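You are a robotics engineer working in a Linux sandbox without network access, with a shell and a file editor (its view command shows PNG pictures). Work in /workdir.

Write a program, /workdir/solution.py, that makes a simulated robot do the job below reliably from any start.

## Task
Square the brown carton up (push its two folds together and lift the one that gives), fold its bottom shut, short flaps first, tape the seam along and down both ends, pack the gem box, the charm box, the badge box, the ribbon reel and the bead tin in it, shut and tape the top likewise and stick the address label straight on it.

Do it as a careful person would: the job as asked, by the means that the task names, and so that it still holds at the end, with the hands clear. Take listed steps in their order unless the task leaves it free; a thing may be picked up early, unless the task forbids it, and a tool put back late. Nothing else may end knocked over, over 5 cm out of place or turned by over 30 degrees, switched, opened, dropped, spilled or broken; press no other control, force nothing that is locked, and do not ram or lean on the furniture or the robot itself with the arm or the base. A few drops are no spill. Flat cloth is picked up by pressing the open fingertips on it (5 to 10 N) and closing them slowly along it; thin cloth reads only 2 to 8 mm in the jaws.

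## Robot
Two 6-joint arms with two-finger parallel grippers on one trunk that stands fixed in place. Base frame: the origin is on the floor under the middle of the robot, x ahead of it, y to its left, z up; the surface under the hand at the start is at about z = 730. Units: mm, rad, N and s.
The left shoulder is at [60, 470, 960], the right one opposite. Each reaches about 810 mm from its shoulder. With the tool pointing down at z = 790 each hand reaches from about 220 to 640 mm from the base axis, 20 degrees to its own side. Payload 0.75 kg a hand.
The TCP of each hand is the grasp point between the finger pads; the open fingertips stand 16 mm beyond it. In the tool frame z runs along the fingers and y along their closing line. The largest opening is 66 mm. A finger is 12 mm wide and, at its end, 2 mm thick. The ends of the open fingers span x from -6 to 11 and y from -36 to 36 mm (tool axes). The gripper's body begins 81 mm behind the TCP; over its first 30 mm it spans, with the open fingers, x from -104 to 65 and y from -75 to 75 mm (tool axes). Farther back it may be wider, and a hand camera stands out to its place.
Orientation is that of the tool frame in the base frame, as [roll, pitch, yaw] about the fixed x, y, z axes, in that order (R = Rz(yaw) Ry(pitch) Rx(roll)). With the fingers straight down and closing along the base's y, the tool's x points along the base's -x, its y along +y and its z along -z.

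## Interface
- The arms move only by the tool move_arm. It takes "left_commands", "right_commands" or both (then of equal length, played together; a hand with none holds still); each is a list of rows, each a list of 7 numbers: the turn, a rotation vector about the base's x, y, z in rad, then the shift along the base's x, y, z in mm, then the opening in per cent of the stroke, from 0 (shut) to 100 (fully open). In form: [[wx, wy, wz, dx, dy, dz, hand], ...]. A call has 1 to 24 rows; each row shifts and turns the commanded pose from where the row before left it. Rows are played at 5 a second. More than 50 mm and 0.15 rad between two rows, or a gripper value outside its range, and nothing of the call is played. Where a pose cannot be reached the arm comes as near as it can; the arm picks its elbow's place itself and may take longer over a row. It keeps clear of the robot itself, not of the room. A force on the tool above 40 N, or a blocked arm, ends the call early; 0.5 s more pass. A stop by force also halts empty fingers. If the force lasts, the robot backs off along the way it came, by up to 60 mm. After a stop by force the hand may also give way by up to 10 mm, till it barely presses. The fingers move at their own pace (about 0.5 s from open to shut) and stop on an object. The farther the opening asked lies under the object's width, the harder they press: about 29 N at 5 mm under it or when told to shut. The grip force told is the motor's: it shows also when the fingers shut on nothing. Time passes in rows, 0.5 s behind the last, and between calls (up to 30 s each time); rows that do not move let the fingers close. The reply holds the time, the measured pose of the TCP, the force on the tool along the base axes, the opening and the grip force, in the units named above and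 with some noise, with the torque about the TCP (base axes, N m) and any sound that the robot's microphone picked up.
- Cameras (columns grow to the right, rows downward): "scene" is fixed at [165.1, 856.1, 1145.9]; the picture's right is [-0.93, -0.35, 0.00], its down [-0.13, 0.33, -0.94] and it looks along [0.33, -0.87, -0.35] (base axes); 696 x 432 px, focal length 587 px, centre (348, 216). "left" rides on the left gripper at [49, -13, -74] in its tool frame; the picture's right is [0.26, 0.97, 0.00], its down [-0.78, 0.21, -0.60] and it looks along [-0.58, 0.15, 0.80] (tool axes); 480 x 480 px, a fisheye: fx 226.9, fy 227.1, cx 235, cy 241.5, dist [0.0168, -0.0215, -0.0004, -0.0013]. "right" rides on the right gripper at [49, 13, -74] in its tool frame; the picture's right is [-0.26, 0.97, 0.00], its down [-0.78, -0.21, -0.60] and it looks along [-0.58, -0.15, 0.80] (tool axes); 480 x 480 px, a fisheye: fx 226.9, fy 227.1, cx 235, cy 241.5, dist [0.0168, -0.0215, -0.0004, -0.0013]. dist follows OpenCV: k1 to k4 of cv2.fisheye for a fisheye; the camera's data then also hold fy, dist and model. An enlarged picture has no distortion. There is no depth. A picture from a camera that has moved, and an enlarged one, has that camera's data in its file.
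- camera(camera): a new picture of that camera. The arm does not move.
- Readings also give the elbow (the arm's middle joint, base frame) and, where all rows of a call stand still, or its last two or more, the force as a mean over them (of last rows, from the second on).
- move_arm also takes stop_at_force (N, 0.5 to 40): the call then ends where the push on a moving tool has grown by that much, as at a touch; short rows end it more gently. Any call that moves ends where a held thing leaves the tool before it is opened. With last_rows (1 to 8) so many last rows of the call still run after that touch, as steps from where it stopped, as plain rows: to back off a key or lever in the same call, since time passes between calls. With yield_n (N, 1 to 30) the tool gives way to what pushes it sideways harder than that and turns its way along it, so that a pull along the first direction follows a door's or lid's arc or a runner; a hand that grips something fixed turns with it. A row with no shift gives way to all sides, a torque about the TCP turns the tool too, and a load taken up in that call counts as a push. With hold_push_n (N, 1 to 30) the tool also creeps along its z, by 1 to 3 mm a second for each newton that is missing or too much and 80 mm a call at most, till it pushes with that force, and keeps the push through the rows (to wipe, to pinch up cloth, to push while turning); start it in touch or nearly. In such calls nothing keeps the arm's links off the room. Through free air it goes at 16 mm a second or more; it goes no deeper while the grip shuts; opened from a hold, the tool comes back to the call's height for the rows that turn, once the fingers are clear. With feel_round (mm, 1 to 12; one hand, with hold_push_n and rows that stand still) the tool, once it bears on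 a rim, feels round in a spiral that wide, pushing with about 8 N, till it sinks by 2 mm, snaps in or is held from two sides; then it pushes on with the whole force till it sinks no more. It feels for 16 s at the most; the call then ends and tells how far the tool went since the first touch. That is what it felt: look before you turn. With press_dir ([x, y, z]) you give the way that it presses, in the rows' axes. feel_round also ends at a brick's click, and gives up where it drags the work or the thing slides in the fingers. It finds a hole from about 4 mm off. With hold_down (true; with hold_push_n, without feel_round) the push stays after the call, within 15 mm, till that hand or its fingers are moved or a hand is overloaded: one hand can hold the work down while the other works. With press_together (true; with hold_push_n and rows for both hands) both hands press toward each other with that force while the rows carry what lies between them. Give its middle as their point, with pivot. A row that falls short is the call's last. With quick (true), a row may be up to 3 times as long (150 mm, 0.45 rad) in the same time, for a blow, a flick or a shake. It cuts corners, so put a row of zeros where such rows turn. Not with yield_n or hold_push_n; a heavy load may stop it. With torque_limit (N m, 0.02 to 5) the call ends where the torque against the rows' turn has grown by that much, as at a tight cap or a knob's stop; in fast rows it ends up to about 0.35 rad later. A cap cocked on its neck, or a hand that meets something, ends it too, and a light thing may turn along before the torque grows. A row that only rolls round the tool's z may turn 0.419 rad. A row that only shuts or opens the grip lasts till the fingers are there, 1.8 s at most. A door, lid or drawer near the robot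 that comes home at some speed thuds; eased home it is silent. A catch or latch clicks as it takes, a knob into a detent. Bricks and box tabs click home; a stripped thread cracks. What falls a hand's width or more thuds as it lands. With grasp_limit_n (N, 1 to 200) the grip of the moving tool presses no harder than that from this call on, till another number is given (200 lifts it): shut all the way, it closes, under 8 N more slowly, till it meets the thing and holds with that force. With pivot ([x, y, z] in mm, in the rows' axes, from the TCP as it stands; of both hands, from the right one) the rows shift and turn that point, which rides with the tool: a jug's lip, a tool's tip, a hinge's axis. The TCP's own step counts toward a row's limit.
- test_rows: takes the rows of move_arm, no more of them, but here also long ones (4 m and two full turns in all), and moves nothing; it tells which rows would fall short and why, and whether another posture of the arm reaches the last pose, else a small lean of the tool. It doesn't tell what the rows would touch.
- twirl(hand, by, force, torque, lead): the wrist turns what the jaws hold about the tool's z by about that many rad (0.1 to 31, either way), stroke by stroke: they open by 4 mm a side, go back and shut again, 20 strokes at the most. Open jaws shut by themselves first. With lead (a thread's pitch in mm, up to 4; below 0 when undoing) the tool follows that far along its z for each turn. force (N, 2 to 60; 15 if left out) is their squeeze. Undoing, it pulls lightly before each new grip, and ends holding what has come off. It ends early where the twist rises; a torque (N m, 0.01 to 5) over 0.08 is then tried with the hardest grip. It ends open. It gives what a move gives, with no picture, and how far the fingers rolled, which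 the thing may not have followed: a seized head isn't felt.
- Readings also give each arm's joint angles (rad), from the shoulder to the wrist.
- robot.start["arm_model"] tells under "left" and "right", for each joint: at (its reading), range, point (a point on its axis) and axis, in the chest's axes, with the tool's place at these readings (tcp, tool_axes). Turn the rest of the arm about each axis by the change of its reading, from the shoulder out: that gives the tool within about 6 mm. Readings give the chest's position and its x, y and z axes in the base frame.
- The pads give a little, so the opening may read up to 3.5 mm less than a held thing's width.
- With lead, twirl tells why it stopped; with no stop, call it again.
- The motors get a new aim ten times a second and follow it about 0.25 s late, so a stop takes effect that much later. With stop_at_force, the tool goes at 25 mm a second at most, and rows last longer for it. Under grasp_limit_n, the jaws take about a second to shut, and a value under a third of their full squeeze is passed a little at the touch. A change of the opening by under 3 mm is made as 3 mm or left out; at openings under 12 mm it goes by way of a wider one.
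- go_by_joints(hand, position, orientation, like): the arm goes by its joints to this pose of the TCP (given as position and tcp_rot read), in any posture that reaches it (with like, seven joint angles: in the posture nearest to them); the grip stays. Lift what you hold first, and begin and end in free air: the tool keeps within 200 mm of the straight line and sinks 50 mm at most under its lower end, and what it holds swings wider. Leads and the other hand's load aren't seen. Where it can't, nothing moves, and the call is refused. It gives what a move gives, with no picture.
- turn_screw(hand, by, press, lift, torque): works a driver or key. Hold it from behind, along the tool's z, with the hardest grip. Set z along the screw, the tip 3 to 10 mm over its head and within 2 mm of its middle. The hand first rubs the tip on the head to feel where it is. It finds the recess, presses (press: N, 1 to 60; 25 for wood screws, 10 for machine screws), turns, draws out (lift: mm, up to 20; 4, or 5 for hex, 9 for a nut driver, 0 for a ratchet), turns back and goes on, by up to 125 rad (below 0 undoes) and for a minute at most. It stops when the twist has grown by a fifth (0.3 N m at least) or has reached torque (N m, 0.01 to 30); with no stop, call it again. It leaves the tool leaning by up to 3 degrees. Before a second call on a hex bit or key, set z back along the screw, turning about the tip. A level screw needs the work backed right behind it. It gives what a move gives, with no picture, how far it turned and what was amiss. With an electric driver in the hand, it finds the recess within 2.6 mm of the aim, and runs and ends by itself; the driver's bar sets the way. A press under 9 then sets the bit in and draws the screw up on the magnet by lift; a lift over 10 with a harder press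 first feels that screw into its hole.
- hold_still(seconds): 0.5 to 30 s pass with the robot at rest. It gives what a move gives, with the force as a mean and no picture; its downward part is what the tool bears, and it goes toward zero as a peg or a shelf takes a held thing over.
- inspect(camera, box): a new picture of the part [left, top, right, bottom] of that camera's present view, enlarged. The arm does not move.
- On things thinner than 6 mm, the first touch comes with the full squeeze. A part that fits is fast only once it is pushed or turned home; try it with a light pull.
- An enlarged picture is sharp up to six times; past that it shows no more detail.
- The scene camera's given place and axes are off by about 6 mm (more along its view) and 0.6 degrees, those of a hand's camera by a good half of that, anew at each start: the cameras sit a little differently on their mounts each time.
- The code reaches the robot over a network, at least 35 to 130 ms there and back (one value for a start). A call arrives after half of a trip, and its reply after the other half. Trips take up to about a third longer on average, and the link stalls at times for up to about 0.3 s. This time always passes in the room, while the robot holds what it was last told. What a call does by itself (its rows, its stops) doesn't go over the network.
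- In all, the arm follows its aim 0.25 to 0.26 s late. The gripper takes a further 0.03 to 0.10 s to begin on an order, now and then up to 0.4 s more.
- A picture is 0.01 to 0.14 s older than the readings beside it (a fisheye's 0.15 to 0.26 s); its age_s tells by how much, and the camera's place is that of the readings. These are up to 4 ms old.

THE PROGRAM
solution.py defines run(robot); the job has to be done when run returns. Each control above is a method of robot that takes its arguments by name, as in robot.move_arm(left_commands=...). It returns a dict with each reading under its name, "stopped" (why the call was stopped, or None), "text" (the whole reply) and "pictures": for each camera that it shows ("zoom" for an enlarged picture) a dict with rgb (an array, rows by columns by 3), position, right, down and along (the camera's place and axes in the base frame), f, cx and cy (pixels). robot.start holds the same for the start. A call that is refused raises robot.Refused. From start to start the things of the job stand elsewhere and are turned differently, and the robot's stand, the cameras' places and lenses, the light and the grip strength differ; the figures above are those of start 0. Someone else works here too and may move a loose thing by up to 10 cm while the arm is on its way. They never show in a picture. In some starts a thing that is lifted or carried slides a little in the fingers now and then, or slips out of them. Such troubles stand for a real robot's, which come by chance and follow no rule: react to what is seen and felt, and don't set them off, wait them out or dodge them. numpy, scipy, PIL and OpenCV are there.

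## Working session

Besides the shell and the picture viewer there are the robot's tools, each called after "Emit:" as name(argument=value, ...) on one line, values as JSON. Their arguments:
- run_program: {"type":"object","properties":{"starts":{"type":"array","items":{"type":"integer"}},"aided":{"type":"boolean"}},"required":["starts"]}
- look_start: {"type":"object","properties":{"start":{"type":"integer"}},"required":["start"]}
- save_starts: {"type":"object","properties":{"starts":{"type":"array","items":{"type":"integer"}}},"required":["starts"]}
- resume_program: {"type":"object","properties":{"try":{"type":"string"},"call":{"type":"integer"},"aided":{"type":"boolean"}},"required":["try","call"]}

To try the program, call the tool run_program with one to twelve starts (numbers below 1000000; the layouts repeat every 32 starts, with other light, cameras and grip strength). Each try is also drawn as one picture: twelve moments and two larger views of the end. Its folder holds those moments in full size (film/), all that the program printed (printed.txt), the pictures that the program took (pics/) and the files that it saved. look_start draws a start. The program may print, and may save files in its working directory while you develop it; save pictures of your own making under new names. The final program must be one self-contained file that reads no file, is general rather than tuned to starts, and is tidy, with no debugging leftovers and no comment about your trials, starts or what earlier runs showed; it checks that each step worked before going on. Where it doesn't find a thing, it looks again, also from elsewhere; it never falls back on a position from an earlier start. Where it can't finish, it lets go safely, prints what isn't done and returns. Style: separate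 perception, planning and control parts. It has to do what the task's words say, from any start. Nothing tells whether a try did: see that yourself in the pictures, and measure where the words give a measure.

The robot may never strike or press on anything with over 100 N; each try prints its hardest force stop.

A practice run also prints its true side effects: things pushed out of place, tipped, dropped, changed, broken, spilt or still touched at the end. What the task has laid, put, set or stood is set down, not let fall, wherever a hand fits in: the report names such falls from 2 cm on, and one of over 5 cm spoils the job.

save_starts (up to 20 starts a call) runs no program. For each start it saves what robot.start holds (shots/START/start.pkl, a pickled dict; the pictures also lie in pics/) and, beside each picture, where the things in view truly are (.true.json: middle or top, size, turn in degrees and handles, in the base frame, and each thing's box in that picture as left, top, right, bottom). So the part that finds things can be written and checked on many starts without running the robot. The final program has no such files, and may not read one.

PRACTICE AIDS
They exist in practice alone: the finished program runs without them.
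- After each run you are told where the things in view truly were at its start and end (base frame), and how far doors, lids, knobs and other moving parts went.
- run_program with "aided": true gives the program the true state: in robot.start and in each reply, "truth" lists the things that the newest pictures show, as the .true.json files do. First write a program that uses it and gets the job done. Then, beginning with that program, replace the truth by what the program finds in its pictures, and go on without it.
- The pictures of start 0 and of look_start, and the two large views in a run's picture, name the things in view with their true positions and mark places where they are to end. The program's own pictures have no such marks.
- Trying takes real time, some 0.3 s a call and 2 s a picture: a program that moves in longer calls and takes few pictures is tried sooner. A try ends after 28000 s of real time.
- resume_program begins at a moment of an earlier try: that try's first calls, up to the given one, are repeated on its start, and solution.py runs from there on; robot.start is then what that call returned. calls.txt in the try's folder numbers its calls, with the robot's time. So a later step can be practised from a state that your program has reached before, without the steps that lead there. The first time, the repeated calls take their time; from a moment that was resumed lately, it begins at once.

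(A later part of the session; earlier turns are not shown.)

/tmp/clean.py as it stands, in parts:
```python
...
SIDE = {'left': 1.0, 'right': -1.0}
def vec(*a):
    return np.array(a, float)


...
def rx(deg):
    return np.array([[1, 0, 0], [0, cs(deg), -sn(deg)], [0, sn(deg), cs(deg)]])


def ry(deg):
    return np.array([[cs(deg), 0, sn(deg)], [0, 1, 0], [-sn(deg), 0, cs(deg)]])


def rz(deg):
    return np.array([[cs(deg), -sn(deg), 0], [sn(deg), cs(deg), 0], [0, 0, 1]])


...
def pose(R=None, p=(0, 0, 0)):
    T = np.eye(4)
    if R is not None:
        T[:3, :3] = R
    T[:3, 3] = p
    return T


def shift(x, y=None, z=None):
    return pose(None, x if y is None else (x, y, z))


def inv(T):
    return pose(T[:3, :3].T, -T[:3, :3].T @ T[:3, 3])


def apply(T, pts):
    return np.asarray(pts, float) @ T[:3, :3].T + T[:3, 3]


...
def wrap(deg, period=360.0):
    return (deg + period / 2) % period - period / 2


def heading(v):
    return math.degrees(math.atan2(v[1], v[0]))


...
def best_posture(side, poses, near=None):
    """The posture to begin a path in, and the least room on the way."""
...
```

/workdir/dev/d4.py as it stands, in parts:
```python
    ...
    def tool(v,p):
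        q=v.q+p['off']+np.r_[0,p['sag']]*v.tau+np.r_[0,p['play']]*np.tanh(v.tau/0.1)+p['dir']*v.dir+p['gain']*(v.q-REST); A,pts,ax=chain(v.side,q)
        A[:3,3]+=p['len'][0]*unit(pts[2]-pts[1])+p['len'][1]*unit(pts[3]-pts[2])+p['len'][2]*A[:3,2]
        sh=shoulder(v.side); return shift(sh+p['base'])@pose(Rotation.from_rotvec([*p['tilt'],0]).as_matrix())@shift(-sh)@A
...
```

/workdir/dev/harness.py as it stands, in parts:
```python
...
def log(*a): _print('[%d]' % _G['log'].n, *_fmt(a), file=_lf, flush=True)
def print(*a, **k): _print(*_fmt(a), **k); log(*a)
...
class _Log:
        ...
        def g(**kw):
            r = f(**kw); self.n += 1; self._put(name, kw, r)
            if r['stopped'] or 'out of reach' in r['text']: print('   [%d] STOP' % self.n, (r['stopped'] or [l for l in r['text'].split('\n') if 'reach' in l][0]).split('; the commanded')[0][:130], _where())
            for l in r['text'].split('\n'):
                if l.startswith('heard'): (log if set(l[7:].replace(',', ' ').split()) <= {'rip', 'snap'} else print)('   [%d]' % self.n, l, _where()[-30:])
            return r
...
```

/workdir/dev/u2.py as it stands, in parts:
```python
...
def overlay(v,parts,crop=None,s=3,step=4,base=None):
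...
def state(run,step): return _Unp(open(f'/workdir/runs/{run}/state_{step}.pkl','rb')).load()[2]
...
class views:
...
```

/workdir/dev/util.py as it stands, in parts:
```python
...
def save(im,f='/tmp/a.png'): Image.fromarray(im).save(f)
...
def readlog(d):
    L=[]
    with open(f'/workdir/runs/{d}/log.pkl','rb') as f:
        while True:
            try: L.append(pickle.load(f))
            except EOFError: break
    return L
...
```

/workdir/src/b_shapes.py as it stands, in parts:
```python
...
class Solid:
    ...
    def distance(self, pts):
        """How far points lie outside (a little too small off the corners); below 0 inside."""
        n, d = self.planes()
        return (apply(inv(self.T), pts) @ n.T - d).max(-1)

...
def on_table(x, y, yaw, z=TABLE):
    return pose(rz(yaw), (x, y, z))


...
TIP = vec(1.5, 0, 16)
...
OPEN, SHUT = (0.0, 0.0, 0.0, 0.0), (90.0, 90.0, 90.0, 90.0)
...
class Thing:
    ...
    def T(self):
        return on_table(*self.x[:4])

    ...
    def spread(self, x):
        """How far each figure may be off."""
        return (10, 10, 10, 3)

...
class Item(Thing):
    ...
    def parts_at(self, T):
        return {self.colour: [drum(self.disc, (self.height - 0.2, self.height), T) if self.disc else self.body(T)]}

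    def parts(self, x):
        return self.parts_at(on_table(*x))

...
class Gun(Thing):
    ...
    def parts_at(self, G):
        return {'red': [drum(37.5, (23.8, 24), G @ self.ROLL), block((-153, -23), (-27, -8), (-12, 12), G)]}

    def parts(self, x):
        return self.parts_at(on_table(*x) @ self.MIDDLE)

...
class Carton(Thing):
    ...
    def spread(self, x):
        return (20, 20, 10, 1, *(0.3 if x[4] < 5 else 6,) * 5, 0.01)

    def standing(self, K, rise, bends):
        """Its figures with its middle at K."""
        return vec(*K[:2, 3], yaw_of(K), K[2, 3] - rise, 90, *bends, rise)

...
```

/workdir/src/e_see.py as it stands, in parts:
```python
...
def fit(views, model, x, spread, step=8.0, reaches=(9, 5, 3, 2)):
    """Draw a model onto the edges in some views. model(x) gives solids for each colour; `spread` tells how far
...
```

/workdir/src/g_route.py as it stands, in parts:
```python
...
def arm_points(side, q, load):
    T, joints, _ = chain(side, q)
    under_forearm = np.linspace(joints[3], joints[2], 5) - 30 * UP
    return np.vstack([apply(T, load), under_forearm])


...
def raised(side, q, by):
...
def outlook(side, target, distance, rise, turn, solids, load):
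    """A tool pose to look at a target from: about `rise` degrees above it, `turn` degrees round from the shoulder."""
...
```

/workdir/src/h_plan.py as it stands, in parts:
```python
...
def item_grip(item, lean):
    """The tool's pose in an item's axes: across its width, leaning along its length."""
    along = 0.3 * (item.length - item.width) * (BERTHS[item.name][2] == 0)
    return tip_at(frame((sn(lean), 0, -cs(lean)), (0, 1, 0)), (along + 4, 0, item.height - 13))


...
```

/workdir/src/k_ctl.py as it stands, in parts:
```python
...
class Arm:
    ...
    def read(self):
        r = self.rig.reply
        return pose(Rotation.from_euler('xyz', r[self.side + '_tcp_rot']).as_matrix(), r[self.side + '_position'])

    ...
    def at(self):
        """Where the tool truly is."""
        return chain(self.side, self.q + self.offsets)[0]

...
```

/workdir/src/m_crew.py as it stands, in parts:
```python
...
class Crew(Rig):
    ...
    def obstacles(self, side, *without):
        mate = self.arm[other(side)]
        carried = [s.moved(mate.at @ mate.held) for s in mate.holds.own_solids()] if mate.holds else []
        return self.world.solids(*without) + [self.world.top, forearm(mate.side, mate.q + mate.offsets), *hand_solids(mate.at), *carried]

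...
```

View /tmp/a.png

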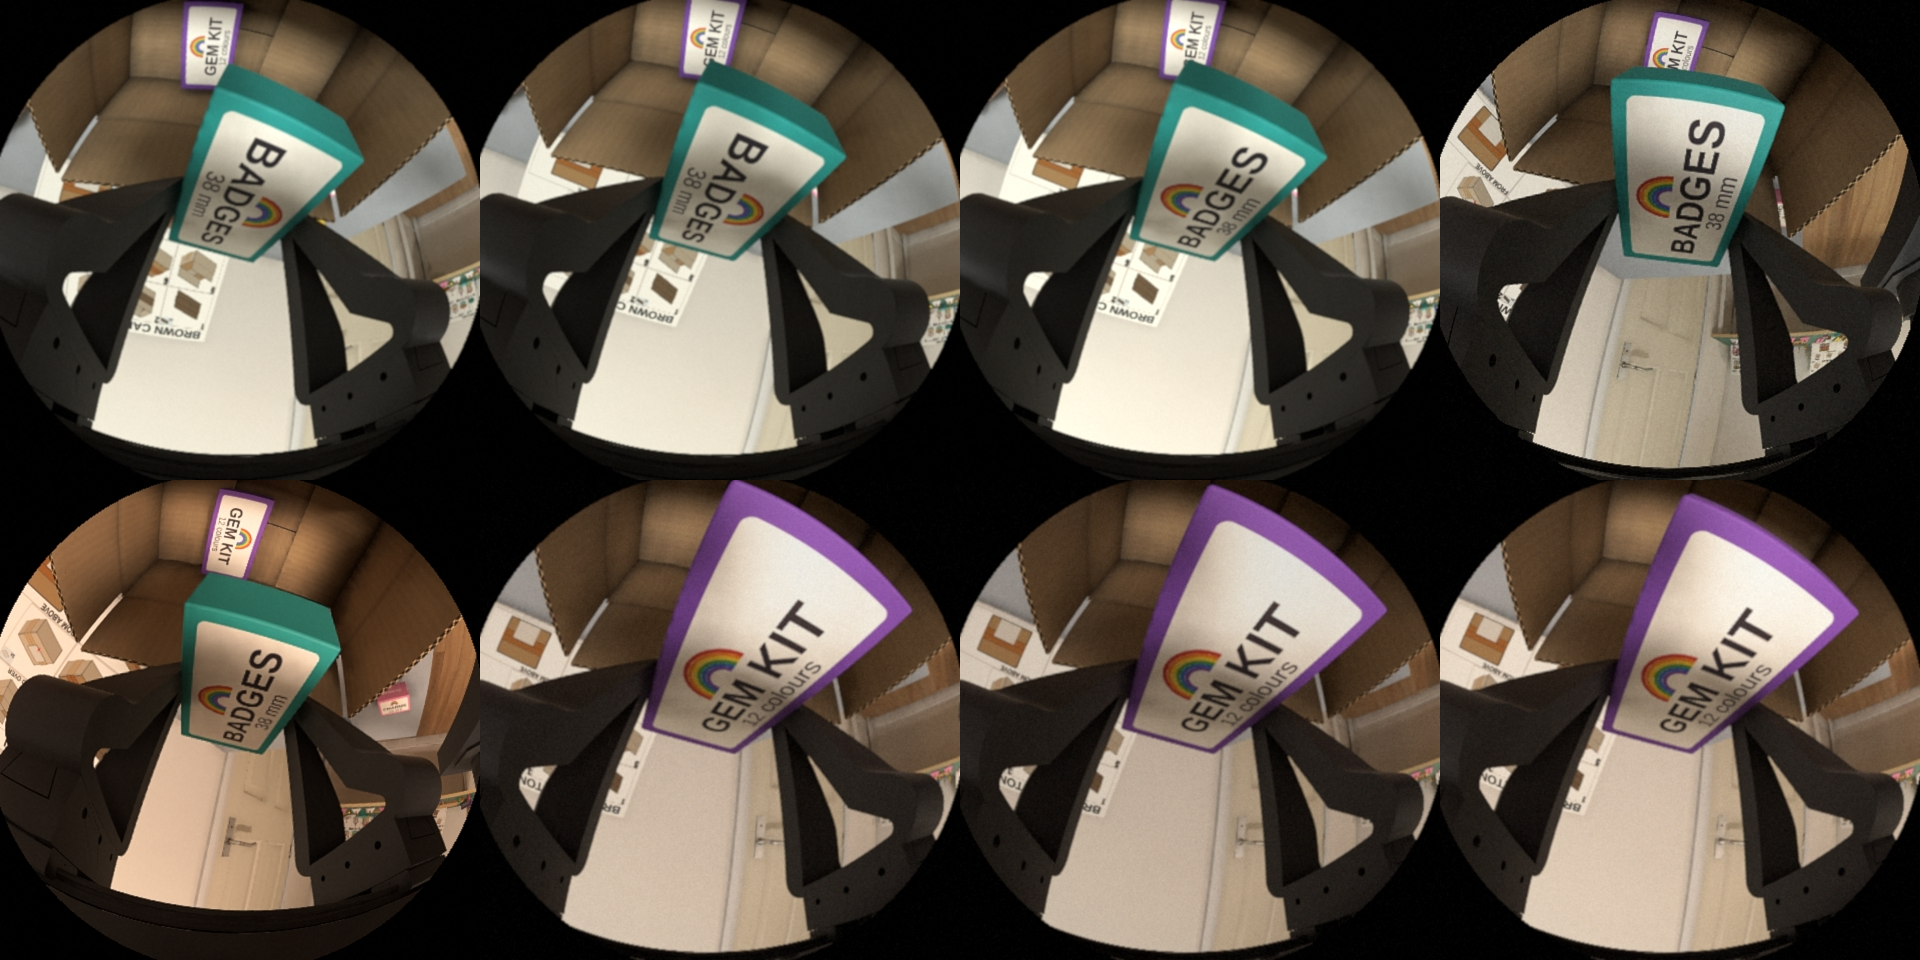

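```bash
cd /workdir/dev; cat > g3.py <<'E'
from u2 import *
import re
for r in sorted(glob.glob('/workdir/runs/09[45]_start*')):
    r=r.split('/')[-1]
    L=open('/workdir/runs/%s/log.txt'%r).read()
    P=re.findall(r'\[(\d+)\] pick (gem|badge|charm) box ([-\d.]+) ([\d.]+)',L)
    if not P: continue
    V=views(r); c=V.c; R={n:rp for n,name,kw,rp in readlog(r) if 'left_position' in rp}
    for n,nm,least,w in P:
        n=int(n); name=nm+' box'
        m=[x for x in re.findall(r'\[(\d+)\] %s \[ *([-\d]+) +([-\d]+) +([-\d]+)'%name,L) if int(x[0])<n][-1]
        c.reply=R[n]; T=c.arm['left'].at; sk=wrap(heading(T[:3,1])-90-float(m[3]),180); ti=np.degrees(np.arcsin(T[2,1]))
        if abs(sk)<4 and abs(ti)<3: continue
        h=[x for x in re.findall(r'\[(\d+)\] +held (.*)',L) if int(x[0])>n][0]
        item=[i for i in c.world.items if i.name==name][0]; v=V[int(h[0])]
        lean=np.degrees(np.arccos(-T[2,2])); held=inv(item_grip(item,lean))
        tip=shift(apply(inv(held),TIP)); out=[]
        best=None
        for s0 in (-16,-8,0,8,16):
            h0=inv(tip@pose(rz(s0))@inv(tip)@inv(held))
            slid=lambda x: pose(ry(x[3])@rx(x[4])@rz(x[5]),x[:3])@h0
            f=fit([v],lambda x:item.parts_at(v.tool@slid(x)),np.zeros(6),(8,1.5,8,10,4,4),3,(16,10,5,3))
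            if best is None or f.hits*f.share>best[0].hits*best[0].share: best=(f,slid(f.x))
        G=inv(best[1]); print(r,n,nm,w,'skew %.0f tilt %.0f'%(sk,ti),'fit skew %.0f tilt %.0f share %.2f'%(wrap(heading(G[:3,1])-90,180),np.degrees(np.arcsin(G[2,1])),best[0].share),h[1][-5:])
E
python3 g3.py
```

```text
094_start40 474 badge 45.6 skew 8 tilt 5 fit skew 13 tilt 1 share 0.26  0.72
094_start52 377 charm 50.4 skew -8 tilt -0 fit skew -8 tilt -0 share 1.00  0.64
095_start64 462 charm 49.2 skew -0 tilt 5 fit skew 2 tilt 4 share 0.96  0.92
095_start65 374 badge 44.7 skew -17 tilt -5 fit skew -5 tilt -3 share 1.00  0.94
095_start67 335 gem 50.8 skew 8 tilt 5 fit skew 7 tilt 4 share 0.89 ] 0.6
095_start67 490 charm 48.9 skew 24 tilt 5 fit skew 3 tilt 3 share 1.00  0.93
095_start71 338 gem 50.4 skew 8 tilt -0 fit skew 9 tilt 0 share 0.92  0.43
095_start71 380 gem 50.4 skew 8 tilt -0 fit skew 9 tilt 0 share 0.94  0.43
095_start71 424 gem 50.4 skew 8 tilt 0 fit skew 9 tilt 1 share 0.99  0.58
095_start71 557 charm 50.4 skew -16 tilt -5 fit skew -7 tilt -2 share 1.00  0.58
095_start75 324 gem 50.2 skew -8 tilt -0 fit skew -8 tilt -0 share 0.95  0.64
095_start75 359 badge 45.1 skew 8 tilt 0 fit skew 8 tilt 0 share 0.97  0.49
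095_start75 401 badge 45.1 skew 8 tilt -0 fit skew 8 tilt -0 share 0.96  0.46
095_start75 445 badge 44.7 skew 8 tilt 0 fit skew 7 tilt -0 share 0.94  0.59
095_start76 464 badge 44.6 skew -16 tilt -5 fit skew -2 tilt -3 share 0.91  0.89
095_start77 542 badge 45.2 skew -8 tilt 0 fit skew -9 tilt -0 share 0.97  0.62
095_start79 416 gem 51.1 skew -17 tilt 0 fit skew -6 tilt 1 share 0.99  0.84
095_start79 451 badge 43.7 skew 1 tilt 5 fit skew 1 tilt 4 share 1.00  0.97
```

```bash
cd /workdir/runs/095_start77; grep -vE "unsettled|roll|near|short" log.txt | sed -n 12,75p | cut -c1-170; sed -n 95,182p ../../src/e_see.py
```

```text
[171]    pinch [18.7, 19.0]
[179] carton [423 -61 142 730  91  85  85  -1  -2 121] 0.90 err [-6.1 -3.6  0.3] -0.8 | BBF=-1 BTF=0 BW=90 FBF=-1 FTF=1 LBF=89 LTF=-0 LW=90 RBF=87 RTF=0 RW=90
[201] hold [2.4 1.8 3.7]
[209] carton [429 -67 143 730  94  90  90  92  91 121] 0.69 err [-3.3 -2.2  0.2] -1.4 | BBF=90 BTF=-2 BW=88 FBF=90 FTF=2 LBF=92 LTF=-0 LW=92 RBF=91 RTF=0 RW=92
[212] tape gun [ 544 -236    2  729] 0.89 err [-4.9 -5. ] 0.2
[216] NOT SEEN tape gun
[216] the tape gun is not where it was; backing off
[216]      at [216] take_gun:2185 update:1858
[222] tape gun [ 544 -236    2  729] 0.90 err [-5.  -5.1] 0.4
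[226] NOT SEEN tape gun
[226] the tape gun is not where it was; backing off
[226]      at [226] take_gun:2185 update:1858
[232] tape gun [ 544 -236    2  729] 0.89 err [-5.3 -4.6] 0.4
[236] NOT SEEN tape gun
[236] the tape gun is not where it was; backing off
[236]      at [236] take_gun:2185 update:1858
[242] tape gun [ 544 -236    2  729] 0.91 err [-5.3 -5.1] 0.4
[246] NOT SEEN tape gun
[246] the tape gun is not where it was; backing off
[246]      at [246] take_gun:2185 update:1858
[249] the tape gun is not where it was; backing off
[249]      at [249] shut_carton:2277 tape_seam:2204 persist:1950 take_gun:2185 update:1858
[259] carton [426 -62 145 731  91  85  85  54  55 121] 0.85 err [-5.3 -4.2  0.8] -0.3 | BBF=53 BTF=1 BW=90 FBF=53 FTF=0 LBF=89 LTF=-0 LW=90 RBF=87 RTF=0 RW=90
[281] hold [1.2 2.6 3.3]
[289] carton [432 -64 145 731  93  90  90  92  91 121] 0.70 err [-3.9 -2.5  0.5] -0.8 | BBF=90 BTF=-0 BW=88 FBF=90 FTF=2 LBF=92 LTF=-0 LW=92 RBF=90 RTF=0 RW=92
[292] tape gun [ 544 -236    2  729] 0.89 err [-5.4 -4.7] 0.3
[297] NOT SEEN tape gun
[297] the tape gun is not where it was; backing off
[297]      at [297] take_gun:2185 update:1858
[303] tape gun [ 544 -236    2  729] 0.91 err [-5.2 -4.9] 0.4
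[308] NOT SEEN tape gun
[308] the tape gun is not where it was; backing off
[308]      at [308] take_gun:2185 update:1858
[314] tape gun [ 544 -236    2  729] 0.89 err [-5.  -4.8] 0.3
[319] NOT SEEN tape gun
[319] the tape gun is not where it was; backing off
[319]      at [319] take_gun:2185 update:1858
[325] tape gun [ 544 -236    2  729] 0.90 err [-5.3 -4.7] 0.4
[330] NOT SEEN tape gun
[330] the tape gun is not where it was; backing off
[330]      at [330] take_gun:2185 update:1858
[333] the tape gun is not where it was; backing off
[333]      at [333] shut_carton:2277 tape_seam:2204 persist:1950 take_gun:2185 update:1858
[343] carton [426 -58 145 731  92  85  85  54  54 121] 0.83 err [-5.9 -4.2  1. ] 0.1 | BBF=53 BTF=2 BW=89 FBF=53 FTF=-0 LBF=89 LTF=-0 LW=91 RBF=88 RTF=0 RW=91
[365] hold [2.5 2.4 3.2]
[373] carton [433 -59 146 731  93  90  90  91  91 121] 0.73 err [-4.  -2.5  0.7] -0.7 | BBF=90 BTF=-0 BW=88 FBF=90 FTF=2 LBF=90 LTF=-0 LW=92 RBF=90 RTF=0 RW=92
[376] tape gun [ 544 -236    2  729] 0.91 err [-5.2 -4.8] 0.4
[381] NOT SEEN tape gun
[381] the tape gun is not where it was; backing off
[381]      at [381] take_gun:2185 update:1858
[387] tape gun [ 544 -236    2  729] 0.91 err [-5.1 -4.7] 0.4
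[392] tape gun [ 543 -234    2  728] 0.61 err [-6.1 -3.4] -0.3
[396] gun width 22.0
[400]    gun 0.93 [-0.7 -1.1  1.2]
[406]    [406] heard: rip ut_carton:2277 tape_seam:2224>
[407]    [407] heard: rip ut_carton:2277 tape_seam:2225>
[409]    [409] heard: rip ut_carton:2277 tape_seam:2227>
[410]    [410] heard: rip, rip ut_carton:2277 tape_seam:2228>
[413]    [413] heard: rip, rip ut_carton:2277 tape_seam:2232>
[414]    [414] heard: rip, rip ut_carton:2277 tape_seam:2232>
[415]    [415] heard: rip, rip ut_carton:2277 tape_seam:2232>
[422]    [422] heard: rip ut_carton:2277 tape_seam:2240>
[423]    [423] heard: rip ut_carton:2277 tape_seam:2243>
[424]    [424] heard: rip ut_carton:2277 tape_seam:2243>
                    off, fall = find_edges(v.tint(colour), px, n, reach)
                    found.append((v, colour, k, own, n, px + off[:, None] * n, fall))
        if not found:
            return Match(x[:-1], 0, 0.0)
        sure = np.clip((np.concatenate([f[-1] for f in found]) - 0.12) / 0.2, 0, 1)

        def misses(x):
            parts = model(x[:-1])
            return x[-1] + np.concatenate([((v.project(placed(parts[colour], k, own)) - seen) * n).sum(1)
                                           for v, colour, k, own, n, seen, _ in found])

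        for scale in (reach / 2, reach / 3):
            w = 0.5 * sure / np.hypot(scale, misses(x))
            x = gauss_newton(lambda x: np.r_[w * misses(x), (x - x0) / spread], x, 0.02)
        hits, points = np.sum((np.abs(misses(x)) < 1.5) & (sure > 0.4)), len(sure)
    return Match(x[:-1], hits, hits / points)


def search(views, model, x, span, turns, pitch=7.0):
    """The likeliest few starts for a fit, with a model's first figures (x, y, yaw) varied."""
    moves = np.arange(-(span // pitch), span // pitch + 1) * pitch
    moves = np.stack(np.meshgrid(moves, moves, [0.0], indexing='ij'), -1)[:, :, 0]
    scores = np.zeros((len(turns), *moves.shape[:2]))
    for v in views:
        blur = max(1.0, 0.6 * pitch * v.f[0] / np.linalg.norm(v.eye - (x[0], x[1], TABLE + 50)))
        soft = {colour: cv2.GaussianBlur(v.tint(colour), (0, 0), blur) for colour in model(x)}
        for i, turn in enumerate(turns):
            for colour, solids in model(np.r_[x[:2], x[2] + turn, x[3:]]).items():
                k, own, n = outline(v, solids, 2.5 * pitch)
                if len(k):
                    px = v.project(placed(solids, k, own) + moves[:, :, None])
                    fall = sample(soft[colour], px - blur * n) - sample(soft[colour], px + blur * n)
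                    scores[i] += (fall * sample(v.free, px)).sum(-1)
    peaks = np.argwhere(scores == ndimage.maximum_filter(scores, (3, 5, 5), mode='nearest'))
    peaks = sorted(peaks, key=lambda p: -scores[tuple(p)])[:3]
    return [np.r_[x[:2] + moves[a, b, :2], x[2] + turns[i], x[3:]] for i, a, b in peaks]


def locate(views, model, x, spread, span, turns, step=8.0, pitch=7.0):
    """Search for a model round a guess, and fit it."""
    starts = search(views, model, np.asarray(x, float), span, turns, pitch)
    return max((fit(views, model, s, spread, step) for s in starts), key=lambda m: m.hits * m.share)


def best_views(views, point, count):
    """Those views that have a point well in sight, near and from above."""
    def merit(v):
        ring = v.project(np.asarray(point) + [(40 * cs(a), 40 * sn(a), 0) for a in range(0, 360, 45)])
        way = v.eye - point
        return sample(v.free, ring).mean() * way[2] / (way @ way)
    ranked = sorted(views, key=merit, reverse=True)[:count]
    return [v for v in ranked if merit(v) >= 0.35 * merit(ranked[0])]


def blobs(views, colour, z, size, xs, ys, board):
    """The places off the board with the most of a colour within a size, the best first."""
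    amount = mosaic(views, lambda v: v.tint(colour) ** (4 if colour == 'white' else 1), z, xs, ys)
    amount = ndimage.white_tophat(amount, round(1.3 * size / (xs[1] - xs[0])), mode='nearest')
    amount *= board.distance(np.stack(np.meshgrid(xs, ys, [TABLE], indexing='ij'), -1)[:, :, 0]) > 0
    amount = ndimage.gaussian_filter(amount, 0.55 * size / (xs[1] - xs[0]), mode='constant')
    peaks = np.argwhere((amount == ndimage.maximum_filter(amount, 9)) & (amount > max(0.01, 0.3 * amount.max())))
    return [vec(xs[i], ys[j], z) for i, j in sorted(peaks, key=lambda p: -amount[tuple(p)])[:4]]


def sighted(thing, views, world, anywhere=True):
    """Find a thing in some views, first where it was last seen; tells whether it is there."""
    step = 2 + thing.size / 25
    good = lambda m: m.share >= thing.share and m.hits >= 20
    found, variants = [], thing.variants()
    if thing.x is not None:
        near = best_views(views, thing.centre, 4)
        found = [fit(near, thing.parts, x, thing.spread(x), step) for x in variants]
    if anywhere and not any(m.share > thing.share + 0.15 for m in found):
        xs, ys = np.arange(world.edge - 20, world.edge + 520, 5), np.arange(-700, 700, 5.0)
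        height = world.table + thing.centre_at(variants[0])[2] - variants[0][3]
        for point in blobs(views, thing.colour, height, thing.size, xs, ys, world.board):
            for x in variants:
                x = np.r_[x[:2] + (point - thing.centre_at(x))[:2], x[2], world.table, x[4:]]
                found.append(locate(best_views(views, point, 4), thing.parts, x, thing.spread(x),
                                    thing.span, thing.turns, step, 4 + thing.size / 40))
    others = [t.centre[:2] for t in world.loose if t.x is not None and t is not thing and not t.in_hand]
    found = [m for m in found if all(np.linalg.norm(thing.centre_at(m.x)[:2] - c) > 0.3 * thing.size for c in others)]
    best = max(found, key=lambda m: (good(m), m.hits * m.share), default=None)
    if best and (good(best) or thing.x is None):
        thing.hint = best.x[:2]
    if best and good(best):
        thing.x, thing.match = best.x, best
    return best is not None and good(best)
```

```bash
cd /workdir/dev; cat > g4.py <<'E'
from u2 import *
import re
ims=[]
for r in sorted(glob.glob('/workdir/runs/095_start*')):
    r=r.split('/')[-1]
    L=open('/workdir/runs/%s/log.txt'%r).read()
    G=re.findall(r'\[(\d+)\] (?:NOT SEEN )?tape gun(?: \[ *([-\d]+) +([-\d]+) +([-\d]+) +([-\d]+)\] ([\d.]+))?',L)
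    print(r,[g[5] for g in G][:8])
V=views('095_start77'); gun=V.c.world.gun
gun.x=vec(544,-236,2,729)
for n in (212,216,297,392):
    v=V[n]; m=fit([v],gun.parts,gun.x,gun.spread(gun.x),6); print(n,m.x,m.hits,m.share)
    ims.append(overlay(v,gun.parts(m.x),None,2,6))
save(tile(ims,2))
E
python3 g4.py;  grep -vE "unsettled|rip|near|short" ../runs/095_start77/log.txt | awk -F'[][]' '$2>=728' | cut -c1-150 | head -100
```

```text
095_start64 ['0.91', '0.75', '0.98', '0.86']
095_start65 ['0.95', '0.84', '0.90', '0.83']
095_start67 ['0.96', '0.63', '0.92', '0.64']
095_start70 ['0.97', '0.69', '0.98', '0.71']
095_start71 ['0.90', '0.93', '0.90', '0.84']
095_start73 ['0.91', '0.89', '0.92', '0.84']
095_start75 ['0.88', '0.81', '0.88', '0.88']
095_start76 ['0.98', '0.80', '1.00', '0.80']
095_start77 ['0.89', '', '0.90', '', '0.89', '', '0.91', '']
095_start78 ['0.97', '0.69', '1.00', '0.87']
095_start79 ['0.89', '0.92', '0.90', '0.92', '0.89', '0.93']
095_start80 ['0.89', '0.88']
212 [ 544.23 -235.95    2.21  728.32] 123 0.8785714285714286
216 [ 542.46 -234.83    1.51  728.56] 22 0.4782608695652174
297 [ 542.8  -234.44    1.66  728.01] 25 0.5319148936170213
392 [ 542.81 -234.49    1.68  728.1 ] 35 0.625
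[728] carton [442 -49 149 731  88  85  85  -1   1  47] 0.87 err [-4.5 -3.8  0.6] -0.3 | BBF=90 BTF=-1 BW=88 FBF=90 FTF=1 LBF=90 LTF=87 LW=92 RBF=90 RT
[750] hold [1.  1.  3.4]
[758] carton [450 -56 149 730  87  90  90  90  90  47] 0.45 err [-25.1   8.5   0.1] -0.6 | BBF=90 BTF=90 BW=88 FBF=90 FTF=90 LBF=90 LTF=90 LW=92 RBF=9
[761] tape gun [ 552 -244    1  728] 0.91 err [-4.1 -3.7] -0.5
[765] tape gun [ 550 -244    1  729] 0.89 err [-6.5 -4.4] -0.2
[770] gun width 21.8
[771]    [771] STOP stopped in row 6 (right hand): the held thing left the tool <shut_carton:2277 tape_seam:2204 take_gun:2195>
[771]      at [771] take_gun:2195 move:1659
[778] tape gun [ 549 -249    2  728] 0.93 err [-4.4 -4.7] -0.5
[782] tape gun [ 547 -248    2  729] 0.82 err [-5.8 -4.4] -0.4
[787] gun width 21.8
[791]    gun 0.91 [ 5.2 -1.3  0.2]
[793]    roll (-140, -48, 0) [-12.4   3.8   2.7]
[797]    roll (-124, -48, 0) [18.  -6.1 -3.6]
[798]    roll (-124, -12, 2) [28.6 -5.4 -9.4]
[799]    roll (-100, 24, 22) [27.  -8.5 -8.6]
[800]    roll (-100, 12, 22) [26.8 -9.6 -1.7]
[801]    roll (-45, 12, 22) [17.5 -0.7 -0.9]
[804]    roll (0, 12, 26.0) [20.   0.9 -1.1]
[805]    roll (50, 12, 31.0) [13.6  1.7 -3.6]
[806]    roll (100, 12, 36.0) [ 25.5   7.9 -14.1]
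[814]    roll (114, 12, 42) [ 24.2  16.1 -25.3]
[814] the tape gun has caught; backing off
[814]      at [814] shut_carton:2277 tape_seam:2236 roll:2216
[817]    [817] heard: snap <>
[831] carton [450 -55 152 730  88  90  90  87  88  47] 0.84 err [-4.9 -4.3  0.3] 0.0 | BBF=90 BTF=90 BW=88 FBF=90 FTF=90 LBF=90 LTF=90 LW=92 RBF=90 RT
[834] hold [0.4 1.6 4.1]
[842] carton [450 -55 152 730  88  90  90  84  87  47] 0.78 err [-4.5 -4.7  0.1] -0.0 | BBF=90 BTF=90 BW=88 FBF=90 FTF=90 LBF=90 LTF=90 LW=92 RBF=90 R
[847] tape gun [ 561 -248    2  729] 0.88 err [-5. -5.] 0.0
[851] tape gun [ 561 -247    1  728] 0.80 err [-4.9 -3.5] -0.6
[856] gun width 21.8
[860]    gun 0.93 [ 0.3 -0.8  2. ]
[862]    roll (-140, -48, 0) [ 0.3 -0.9  0.9]
[864]    roll (-124, -48, 0) [17.4 -5.8 -3.1]
[865]    roll (-124, -12, 2) [17.  -2.5 -8.1]
[866]    roll (-100, 24, 22) [ 1.7 -2.  -4. ]
[867]    roll (-100, 12, 22) [ 1.4  2.2 -1.8]
[868]    roll (-45, 12, 22) [-6.1  6.1 -1.5]
[871]    roll (0, 12, 26.0) [-6.1  5.8 -1.1]
[872]    roll (50, 12, 31.0) [-7.2  5.1 -2.4]
[873]    roll (100, 12, 36.0) [-5.1  4.3 -2.5]
[880]    roll (114, 12, 42) [-6.6  4.5 -3.6]
[882]    roll (130, -10, 65) [-1.3  0.2 -0.6]
[883]    roll (124, -10, 65) [-12.    2.   -2.5]
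[884]    roll (124, -46, 57) [-14.2   3.1  -1.5]
[885]    roll (124, -10, 65) [-15.4   4.7  -7.8]
[886]    roll (130, -10, 65) [-0.7  0.3  2.3]
[887]    roll (135, 40, 40) [-0.6 -0.3 -3.3]
[891]    [891] heard: snap n:2277 tape_seam:2249 go:1762>
[892]    [892] STOP stopped in row 8 (right hand): the held thing left the tool <shut_carton:2277 tape_seam:2249>
[892]      at [892] shut_carton:2277 tape_seam:2249 put_back:1884 move:1659
[906] carton [451 -54 151 730  88  90  90  84  87  47] 0.82 err [-4.9 -4.1  0.4] -0.6 | BBF=90 BTF=90 BW=88 FBF=90 FTF=90 LBF=90 LTF=90 LW=92 RBF=90 R
[909] hold [-0.8  1.2  3.7]
[917] carton [453 -55 151 730  88  90  90  84  87  47] 0.83 err [-4.4 -3.4 -0.2] -0.6 | BBF=90 BTF=90 BW=88 FBF=90 FTF=90 LBF=90 LTF=90 LW=92 RBF=90 R
[922] tape gun [ 547 -273   11  729] 0.98 err [-4.4 -4.6] -0.1
[925] tape gun [ 546 -272   10  729] 0.90 err [-4.8 -4.1] -1.2
[929] NOT SEEN tape gun
[929] the tape gun is not where it was; backing off
[929]      at [929] take_gun:2185 update:1858
[935] tape gun [ 547 -272   10  728] 0.89 err [-4.5 -4.1] -1.2
[939] NOT SEEN tape gun
[939] the tape gun is not where it was; backing off
[939]      at [939] take_gun:2185 update:1858
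[945] tape gun [ 546 -272   10  728] 0.90 err [-4.7 -4.2] -1.2
[949] NOT SEEN tape gun
[949] the tape gun is not where it was; backing off
[949]      at [949] take_gun:2185 update:1858
[955] tape gun [ 546 -272   10  729] 0.91 err [-4.7 -3.9] -1.2
[959] NOT SEEN tape gun
[959] the tape gun is not where it was; backing off
[959]      at [959] take_gun:2185 update:1858
[962] the tape gun is not where it was; backing off
[962]      at [962] shut_carton:2277 tape_seam:2204 persist:1950 take_gun:2185 update:1858
[972] carton [450 -50 150 730  88  90  90  84  86  47] 0.82 err [-5.4 -4.4  0.2] -0.9 | BBF=90 BTF=90 BW=88 FBF=90 FTF=90 LBF=90 LTF=90 LW=92 RBF=90 R
[975] hold [0.3 1.3 4. ]
[981] carton [453 -51 150 730  86  90  90  81  87  47] 0.83 err [ 0.5 -6.5 -0.2] -1.1 | BBF=90 BTF=90 BW=88 FBF=90 FTF=90 LBF=90 LTF=90 LW=92 RBF=90 R
[984] tape gun [ 547 -272   10  728] 0.89 err [-4.5 -3.7] -1.1
[988] NOT SEEN tape gun
[988] the tape gun is not where it was; backing off
[988]      at [988] take_gun:2185 update:1858
[994] tape gun [ 546 -272   10  729] 0.90 err [-4.6 -3.9] -1.1
[998] tape gun [ 545 -273   10  728] 0.62 err [-6.2 -5. ] -0.7
[1003] gun width 21.8
[1007]    gun 0.95 [-3.5 -1.2  2.1]
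[1009]    roll (-140, -48, 0) [-0.3 -0.2  1.9]
[1013]    roll (-124, -48, 0) [18.3 -6.5  3. ]
[1014]    roll (-124, -12, 2) [18.1 -4.  -0.2]
[1015]    roll (-100, 24, 22) [ 0.7 -2.4  2.8]
[1016]    roll (-100, 12, 22) [ 2.8  5.4 -1.7]
[1017]    roll (-45, 12, 22) [-3.8  7.6 -1.2]
[1020]    roll (0, 12, 26.0) [-3.   8.2 -0.9]
[1021]    roll (50, 12, 31.0) [-3.1  6.1 -0.8]
[1022]    roll (100, 12, 36.0) [-5.9  7.3 -0.6]
[1028]    roll (114, 12, 42) [-2.9  7.1 -1.8]
[1030]    roll (130, -10, 65) [-1.1  1.3  4.6]
[1031]    roll (124, -10, 65) [-14.1   4.    2.7]
[1032]    roll (124, -46, 57) [-16.2   4.7   4.8]
[1033]    roll (124, -10, 65) [-15.2   5.9  -0.3]
[1034]    roll (130, -10, 65) [-0.6  2.1  3.8]
[1035]    roll (135, 40, 40) [-2.6 -0.4  2.7]
```

View /tmp/a.png

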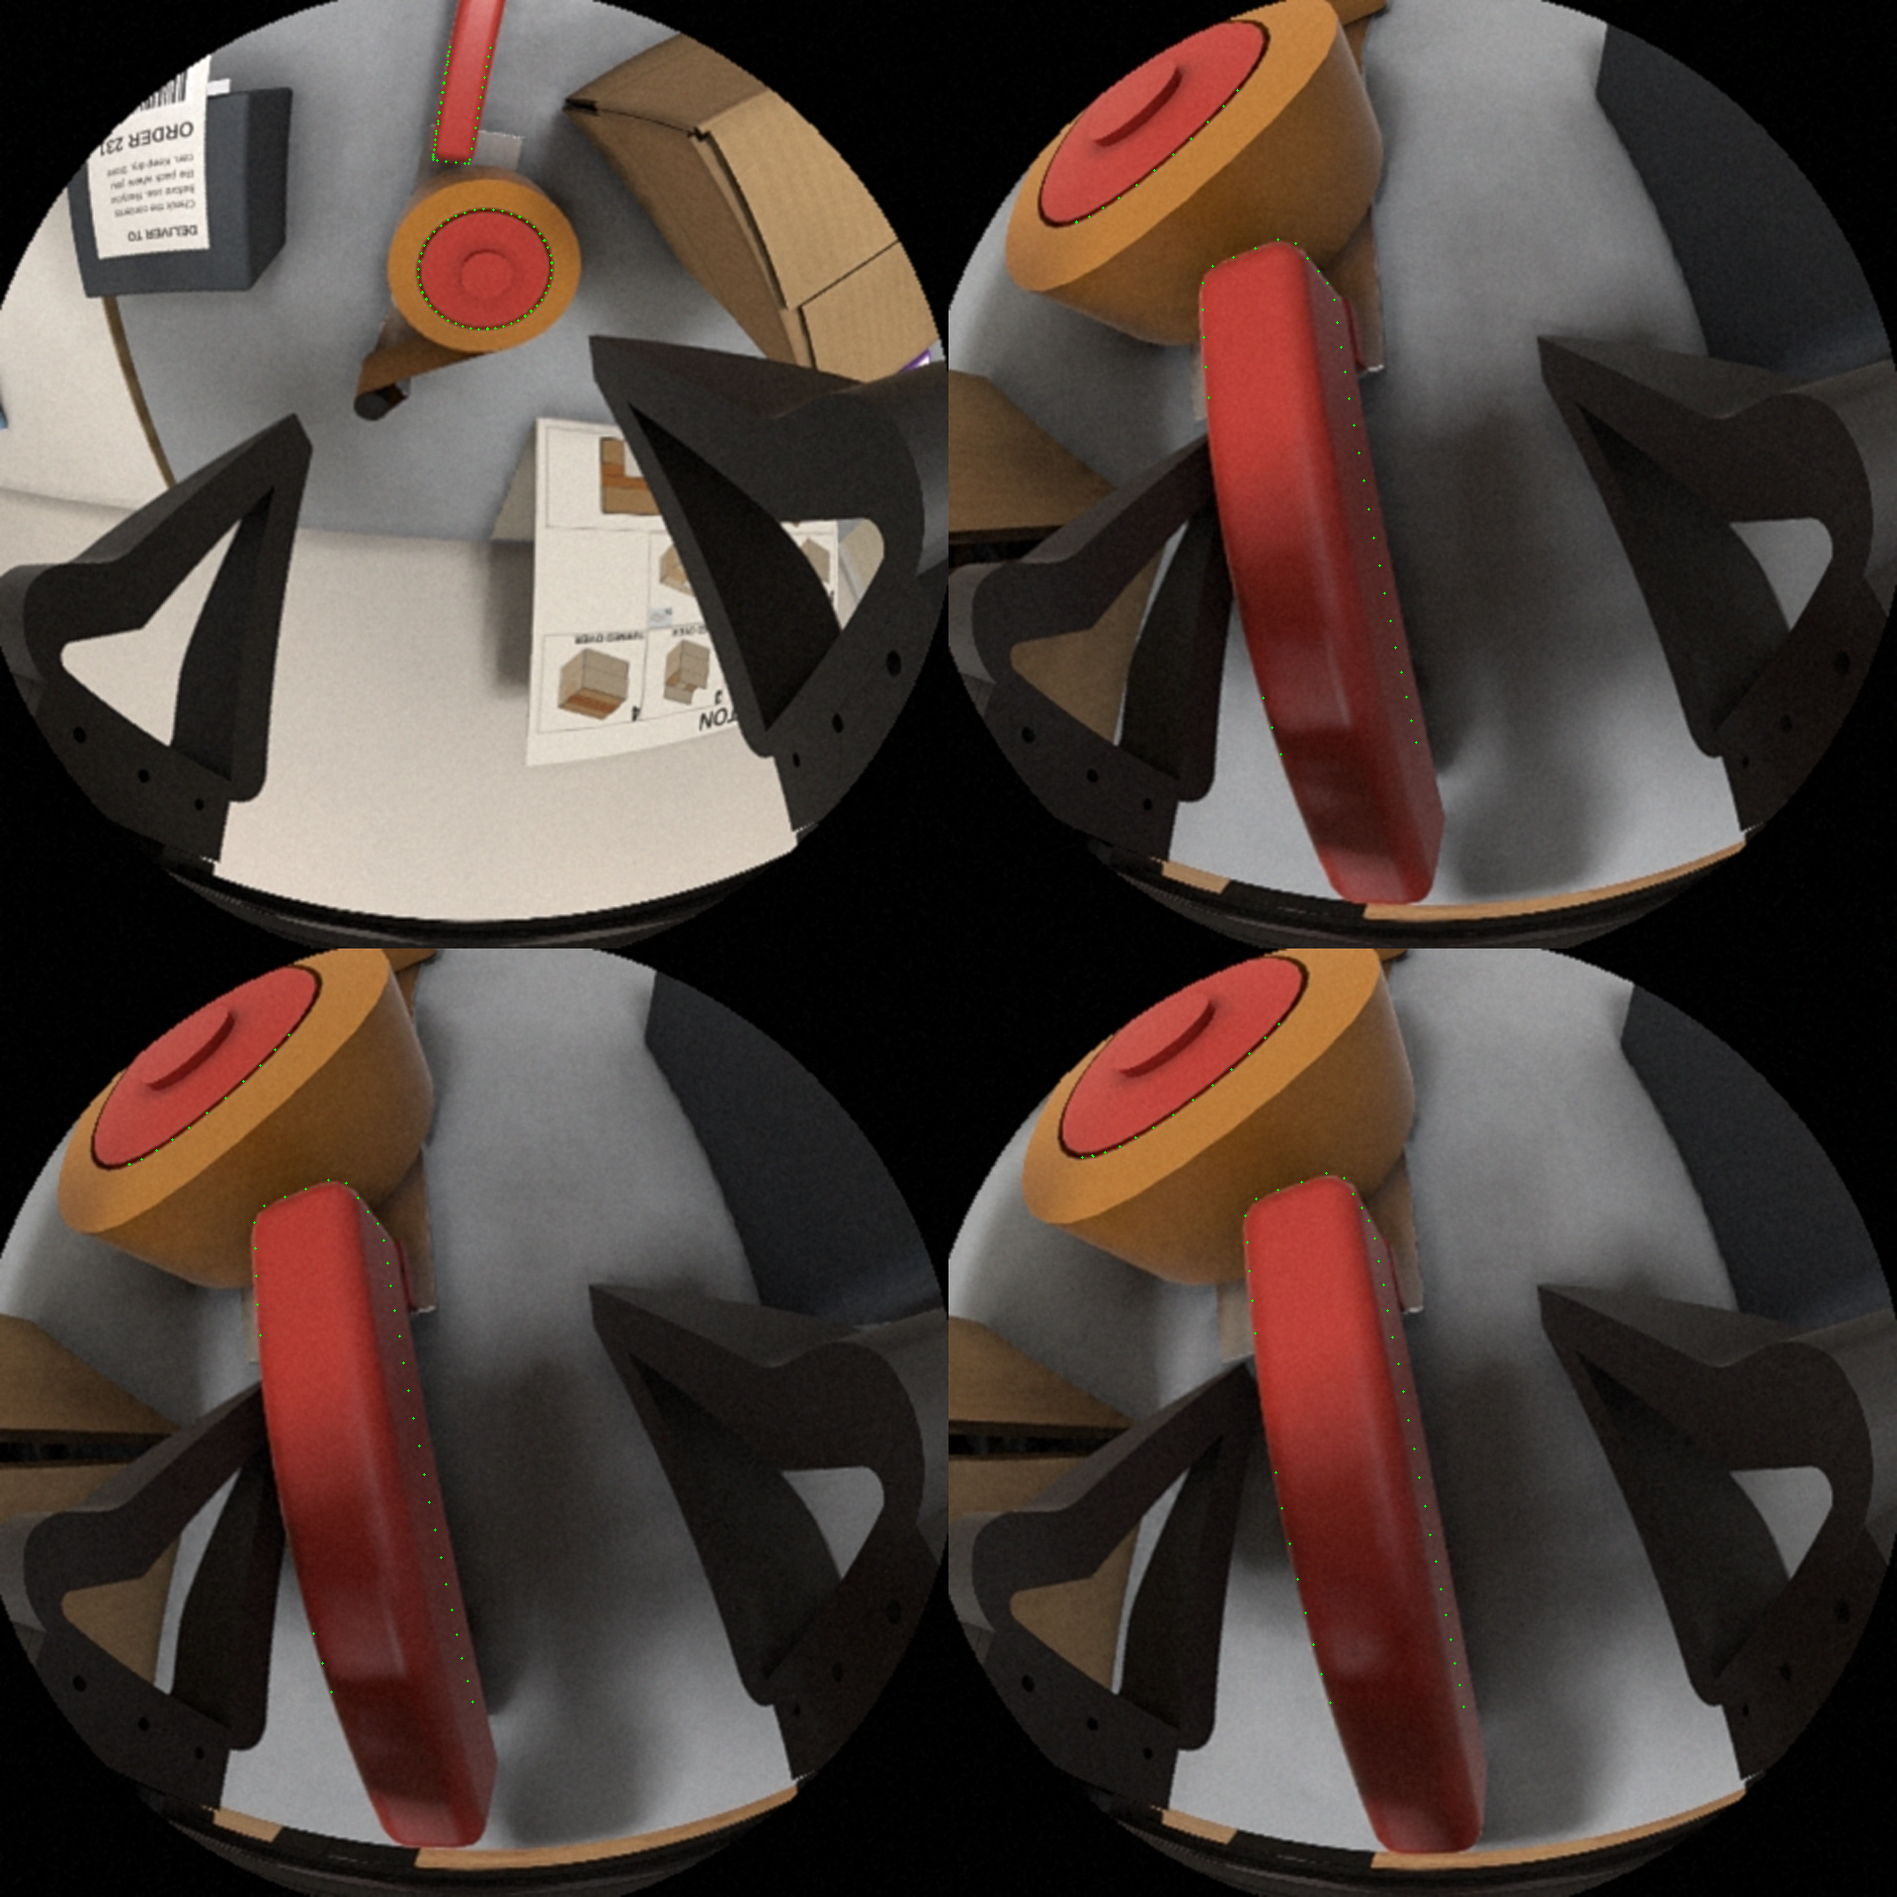

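```bash
cd /workdir/runs; for r in 76 79 78; do echo == $r; grep -E "roll \((1[0-9][0-9])|rip|snap|tape  |   tape|  gun " 095_start$r/log.txt | awk -F'[][]' '$2<262' | sed 's/ut_carton:2277//; s/\[[0-9]*\] heard//' | cut -c1-110 | tail -19; done
```

```text
== 76
[231]    gun 0.94 [-0.2 -1.4  2.2]
[237]    : rip  tape_seam:2224>
[238]    : rip  tape_seam:2225>
[240]    : rip  tape_seam:2227>
[241]    : rip, rip  tape_seam:2228>
[244]    : rip  tape_seam:2232>
[245]    : rip, rip, rip  tape_seam:2232>
[246]    : rip, rip  tape_seam:2232>
[246]    roll (100, 12, 36.0) [-8.4  7.3 -2.3]
[252]    : rip  tape_seam:2236>
[252]    roll (114, 12, 42) [-9.2  7.2 -3. ]
[254]    roll (130, -10, 65) [-2.8  2.2  3.3]
[255]    roll (124, -10, 65) [-17.4   5.5  -1.3]
[256]    roll (124, -3, 65) [-17.5   7.1  -2.5]
[257]    roll (124, 4, 65) [-17.7   6.8  -2. ]
[258]    roll (124, -46, 57) [-19.7   4.7   1.7]
[259]    roll (124, -10, 65) [-17.9   7.   -3.3]
[260]    roll (130, -10, 65) [-3.5  3.2  2.9]
[261]    roll (135, 40, 40) [-3.1  0.2  1. ]
== 79
[235]    : rip  tape_seam:2224>
[236]    : rip  tape_seam:2225>
[238]    : rip  tape_seam:2227>
[239]    : rip, rip  tape_seam:2228>
[242]    : rip  tape_seam:2232>
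[243]    : rip, rip  tape_seam:2232>
[244]    : rip, rip, rip  tape_seam:2232>
[244]    roll (100, 12, 36.0) [-3.   2.4 -2.6]
[248]    roll (114, 12, 42) [-1.6  3.3 -3.4]
[250]    roll (130, -10, 65) [ 1.4 -0.3  1.1]
[251]    roll (124, -10, 65) [-8.4  0.7  0.1]
[252]    roll (124, -3, 65) [-8.6  1.7 -5. ]
[253]    roll (124, 4, 65) [-8.9  2.1 -6.3]
[254]    roll (124, -46, 57) [-10.3   0.9   1.3]
[255]    : snap, rip  tape_seam:2243>
[255]    roll (124, -10, 65) [-9.3  3.8 -4.3]
[256]    roll (130, -10, 65) [ 0.7  1.3 -0.1]
[257]    roll (135, 40, 40) [ 1.1 -2.8  0. ]
[261]    : snap n:2277 tape_seam:2249 go:1762>
== 78
[237]    : rip  tape_seam:2224>
[238]    : rip  tape_seam:2225>
[240]    : rip  tape_seam:2227>
[241]    : rip, rip  tape_seam:2228>
[244]    : rip  tape_seam:2232>
[245]    : rip, rip  tape_seam:2232>
[246]    : rip, rip  tape_seam:2232>
[246]    roll (100, 12, 36.0) [-5.2  4.7 -4.6]
[252]    : rip  tape_seam:2236>
[252]    roll (114, 12, 42) [-5.4  3.9 -5.6]
[254]    roll (130, -10, 65) [-1.3  0.3 -2.4]
[255]    : rip  tape_seam:2240>
[255]    roll (124, -10, 65) [-13.7   2.1  -4. ]
[256]    : rip  tape_seam:2243>
[256]    roll (124, -46, 57) [-15.4   3.   -2.2]
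[257]    : rip  tape_seam:2243>
[257]    roll (124, -10, 65) [-14.3   6.4  -8.7]
[258]    roll (130, -10, 65) [-1.8  3.1 -2.7]
[259]    roll (135, 40, 40) [ 0.6 -0.9 -3.3]
```

```bash
cd /workdir/dev; cat > g5.py <<'E'
from u2 import *
r='095_start76'; c=state(r,'pack'); w=c.world; carton=w.carton
R={n:rp for n,name,kw,rp in readlog(r) if 'left_position' in rp}
carton.x=carton.standing(on_table(425,-30,152,731+47),47,OPEN)
for n in (612,613,614,615):
  if n in R:
    c.reply=R[n]; print(n,[ (s,np.round(c.arm[s].q,2),np.round(c.arm[s].at[:3,3])) for s in SIDE])
c.reply=R[max(n for n in R if n<=615)]
arm=c.arm['right']; solids=c.obstacles('right')
T=outlook('right',carton.centre,340,50,-20,solids,arm.points); q0=arm.q+arm.offsets
q1,least=best_posture('right',[T],q0); print(q0,q1,least)
def each(q): 
    p=arm_points('right',q,arm.points); return np.round([s.distance(p).min() for s in solids]).astype(int)
print(each(q0),each(q1))
for h in (70.,160.): print(raised('right',q0,h),each(raised('right',q0,h)),raised('right',q1,h),each(raised('right',q1,h)))
for t in np.linspace(0,1,8): print(each(q0+t*(raised('right',q0,160.)-q0)))
E
python3 g5.py
```

```text
612 [('left', array([ 0.1 , -0.47,  2.05, -0.03,  0.54, -0.02]), array([ 449.,  433., 1150.])), ('right', array([ 0.87,  0.52,  1.23, -0.02,  1.36, -1.75]), array([387., -97., 937.]))]
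613 [('left', array([ 1.18,  0.22,  1.58, -0.44,  1.02,  0.39]), array([307.,  45., 996.])), ('right', array([ 0.87,  0.52,  1.22, -0.02,  1.36, -1.75]), array([388., -96., 938.]))]
614 [('left', array([ 1.18,  0.22,  1.58, -0.44,  1.02,  0.38]), array([308.,  45., 996.])), ('right', array([ 0.87,  0.52,  1.22, -0.02,  1.36, -1.75]), array([388., -96., 939.]))]
[ 0.85  0.52  1.23  0.    1.39 -1.81] [ 0.83 -0.19  2.29  0.09  0.35 -0.13] 0.2489589085271672
[150 290  24 133 147 133 234 193 145  34   6  73] [111 360  86 156 170 173 194 215 253 112  69 115]
[ 0.85  0.36  1.25  0.    1.53 -1.81] [159 345  94 203 217 203 249 263 144  73 -15  56] [ 0.83 -0.41  2.23  0.06  0.63 -0.09] [170 415 123 226 240 226 220 285 252 151  68 135]
[ 0.85  0.21  1.16  0.    1.76 -1.81] [238 416 184 293 307 293 277 353 143 124  40 107] [ 0.82 -0.59  2.05  0.04  0.98 -0.07] [260 486 206 316 330 316 300 375 251 201 113 184]
[150 290  24 133 147 133 234 193 145  34   6  73]
[151 307  48 158 172 158 232 217 143  47 -15  52]
[158 324  72 181 195 181 249 241 142  59 -18  53]
[164 342  95 205 219 205 252 264 141  72 -16  55]
[172 360 118 228 242 228 257 287 140  85  -3  68]
[195 378 141 250 264 250 260 310 141  98  10  81]
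[216 397 162 272 286 272 261 332 141 111  23  94]
[238 416 184 293 307 293 277 353 143 124  40 107]
```

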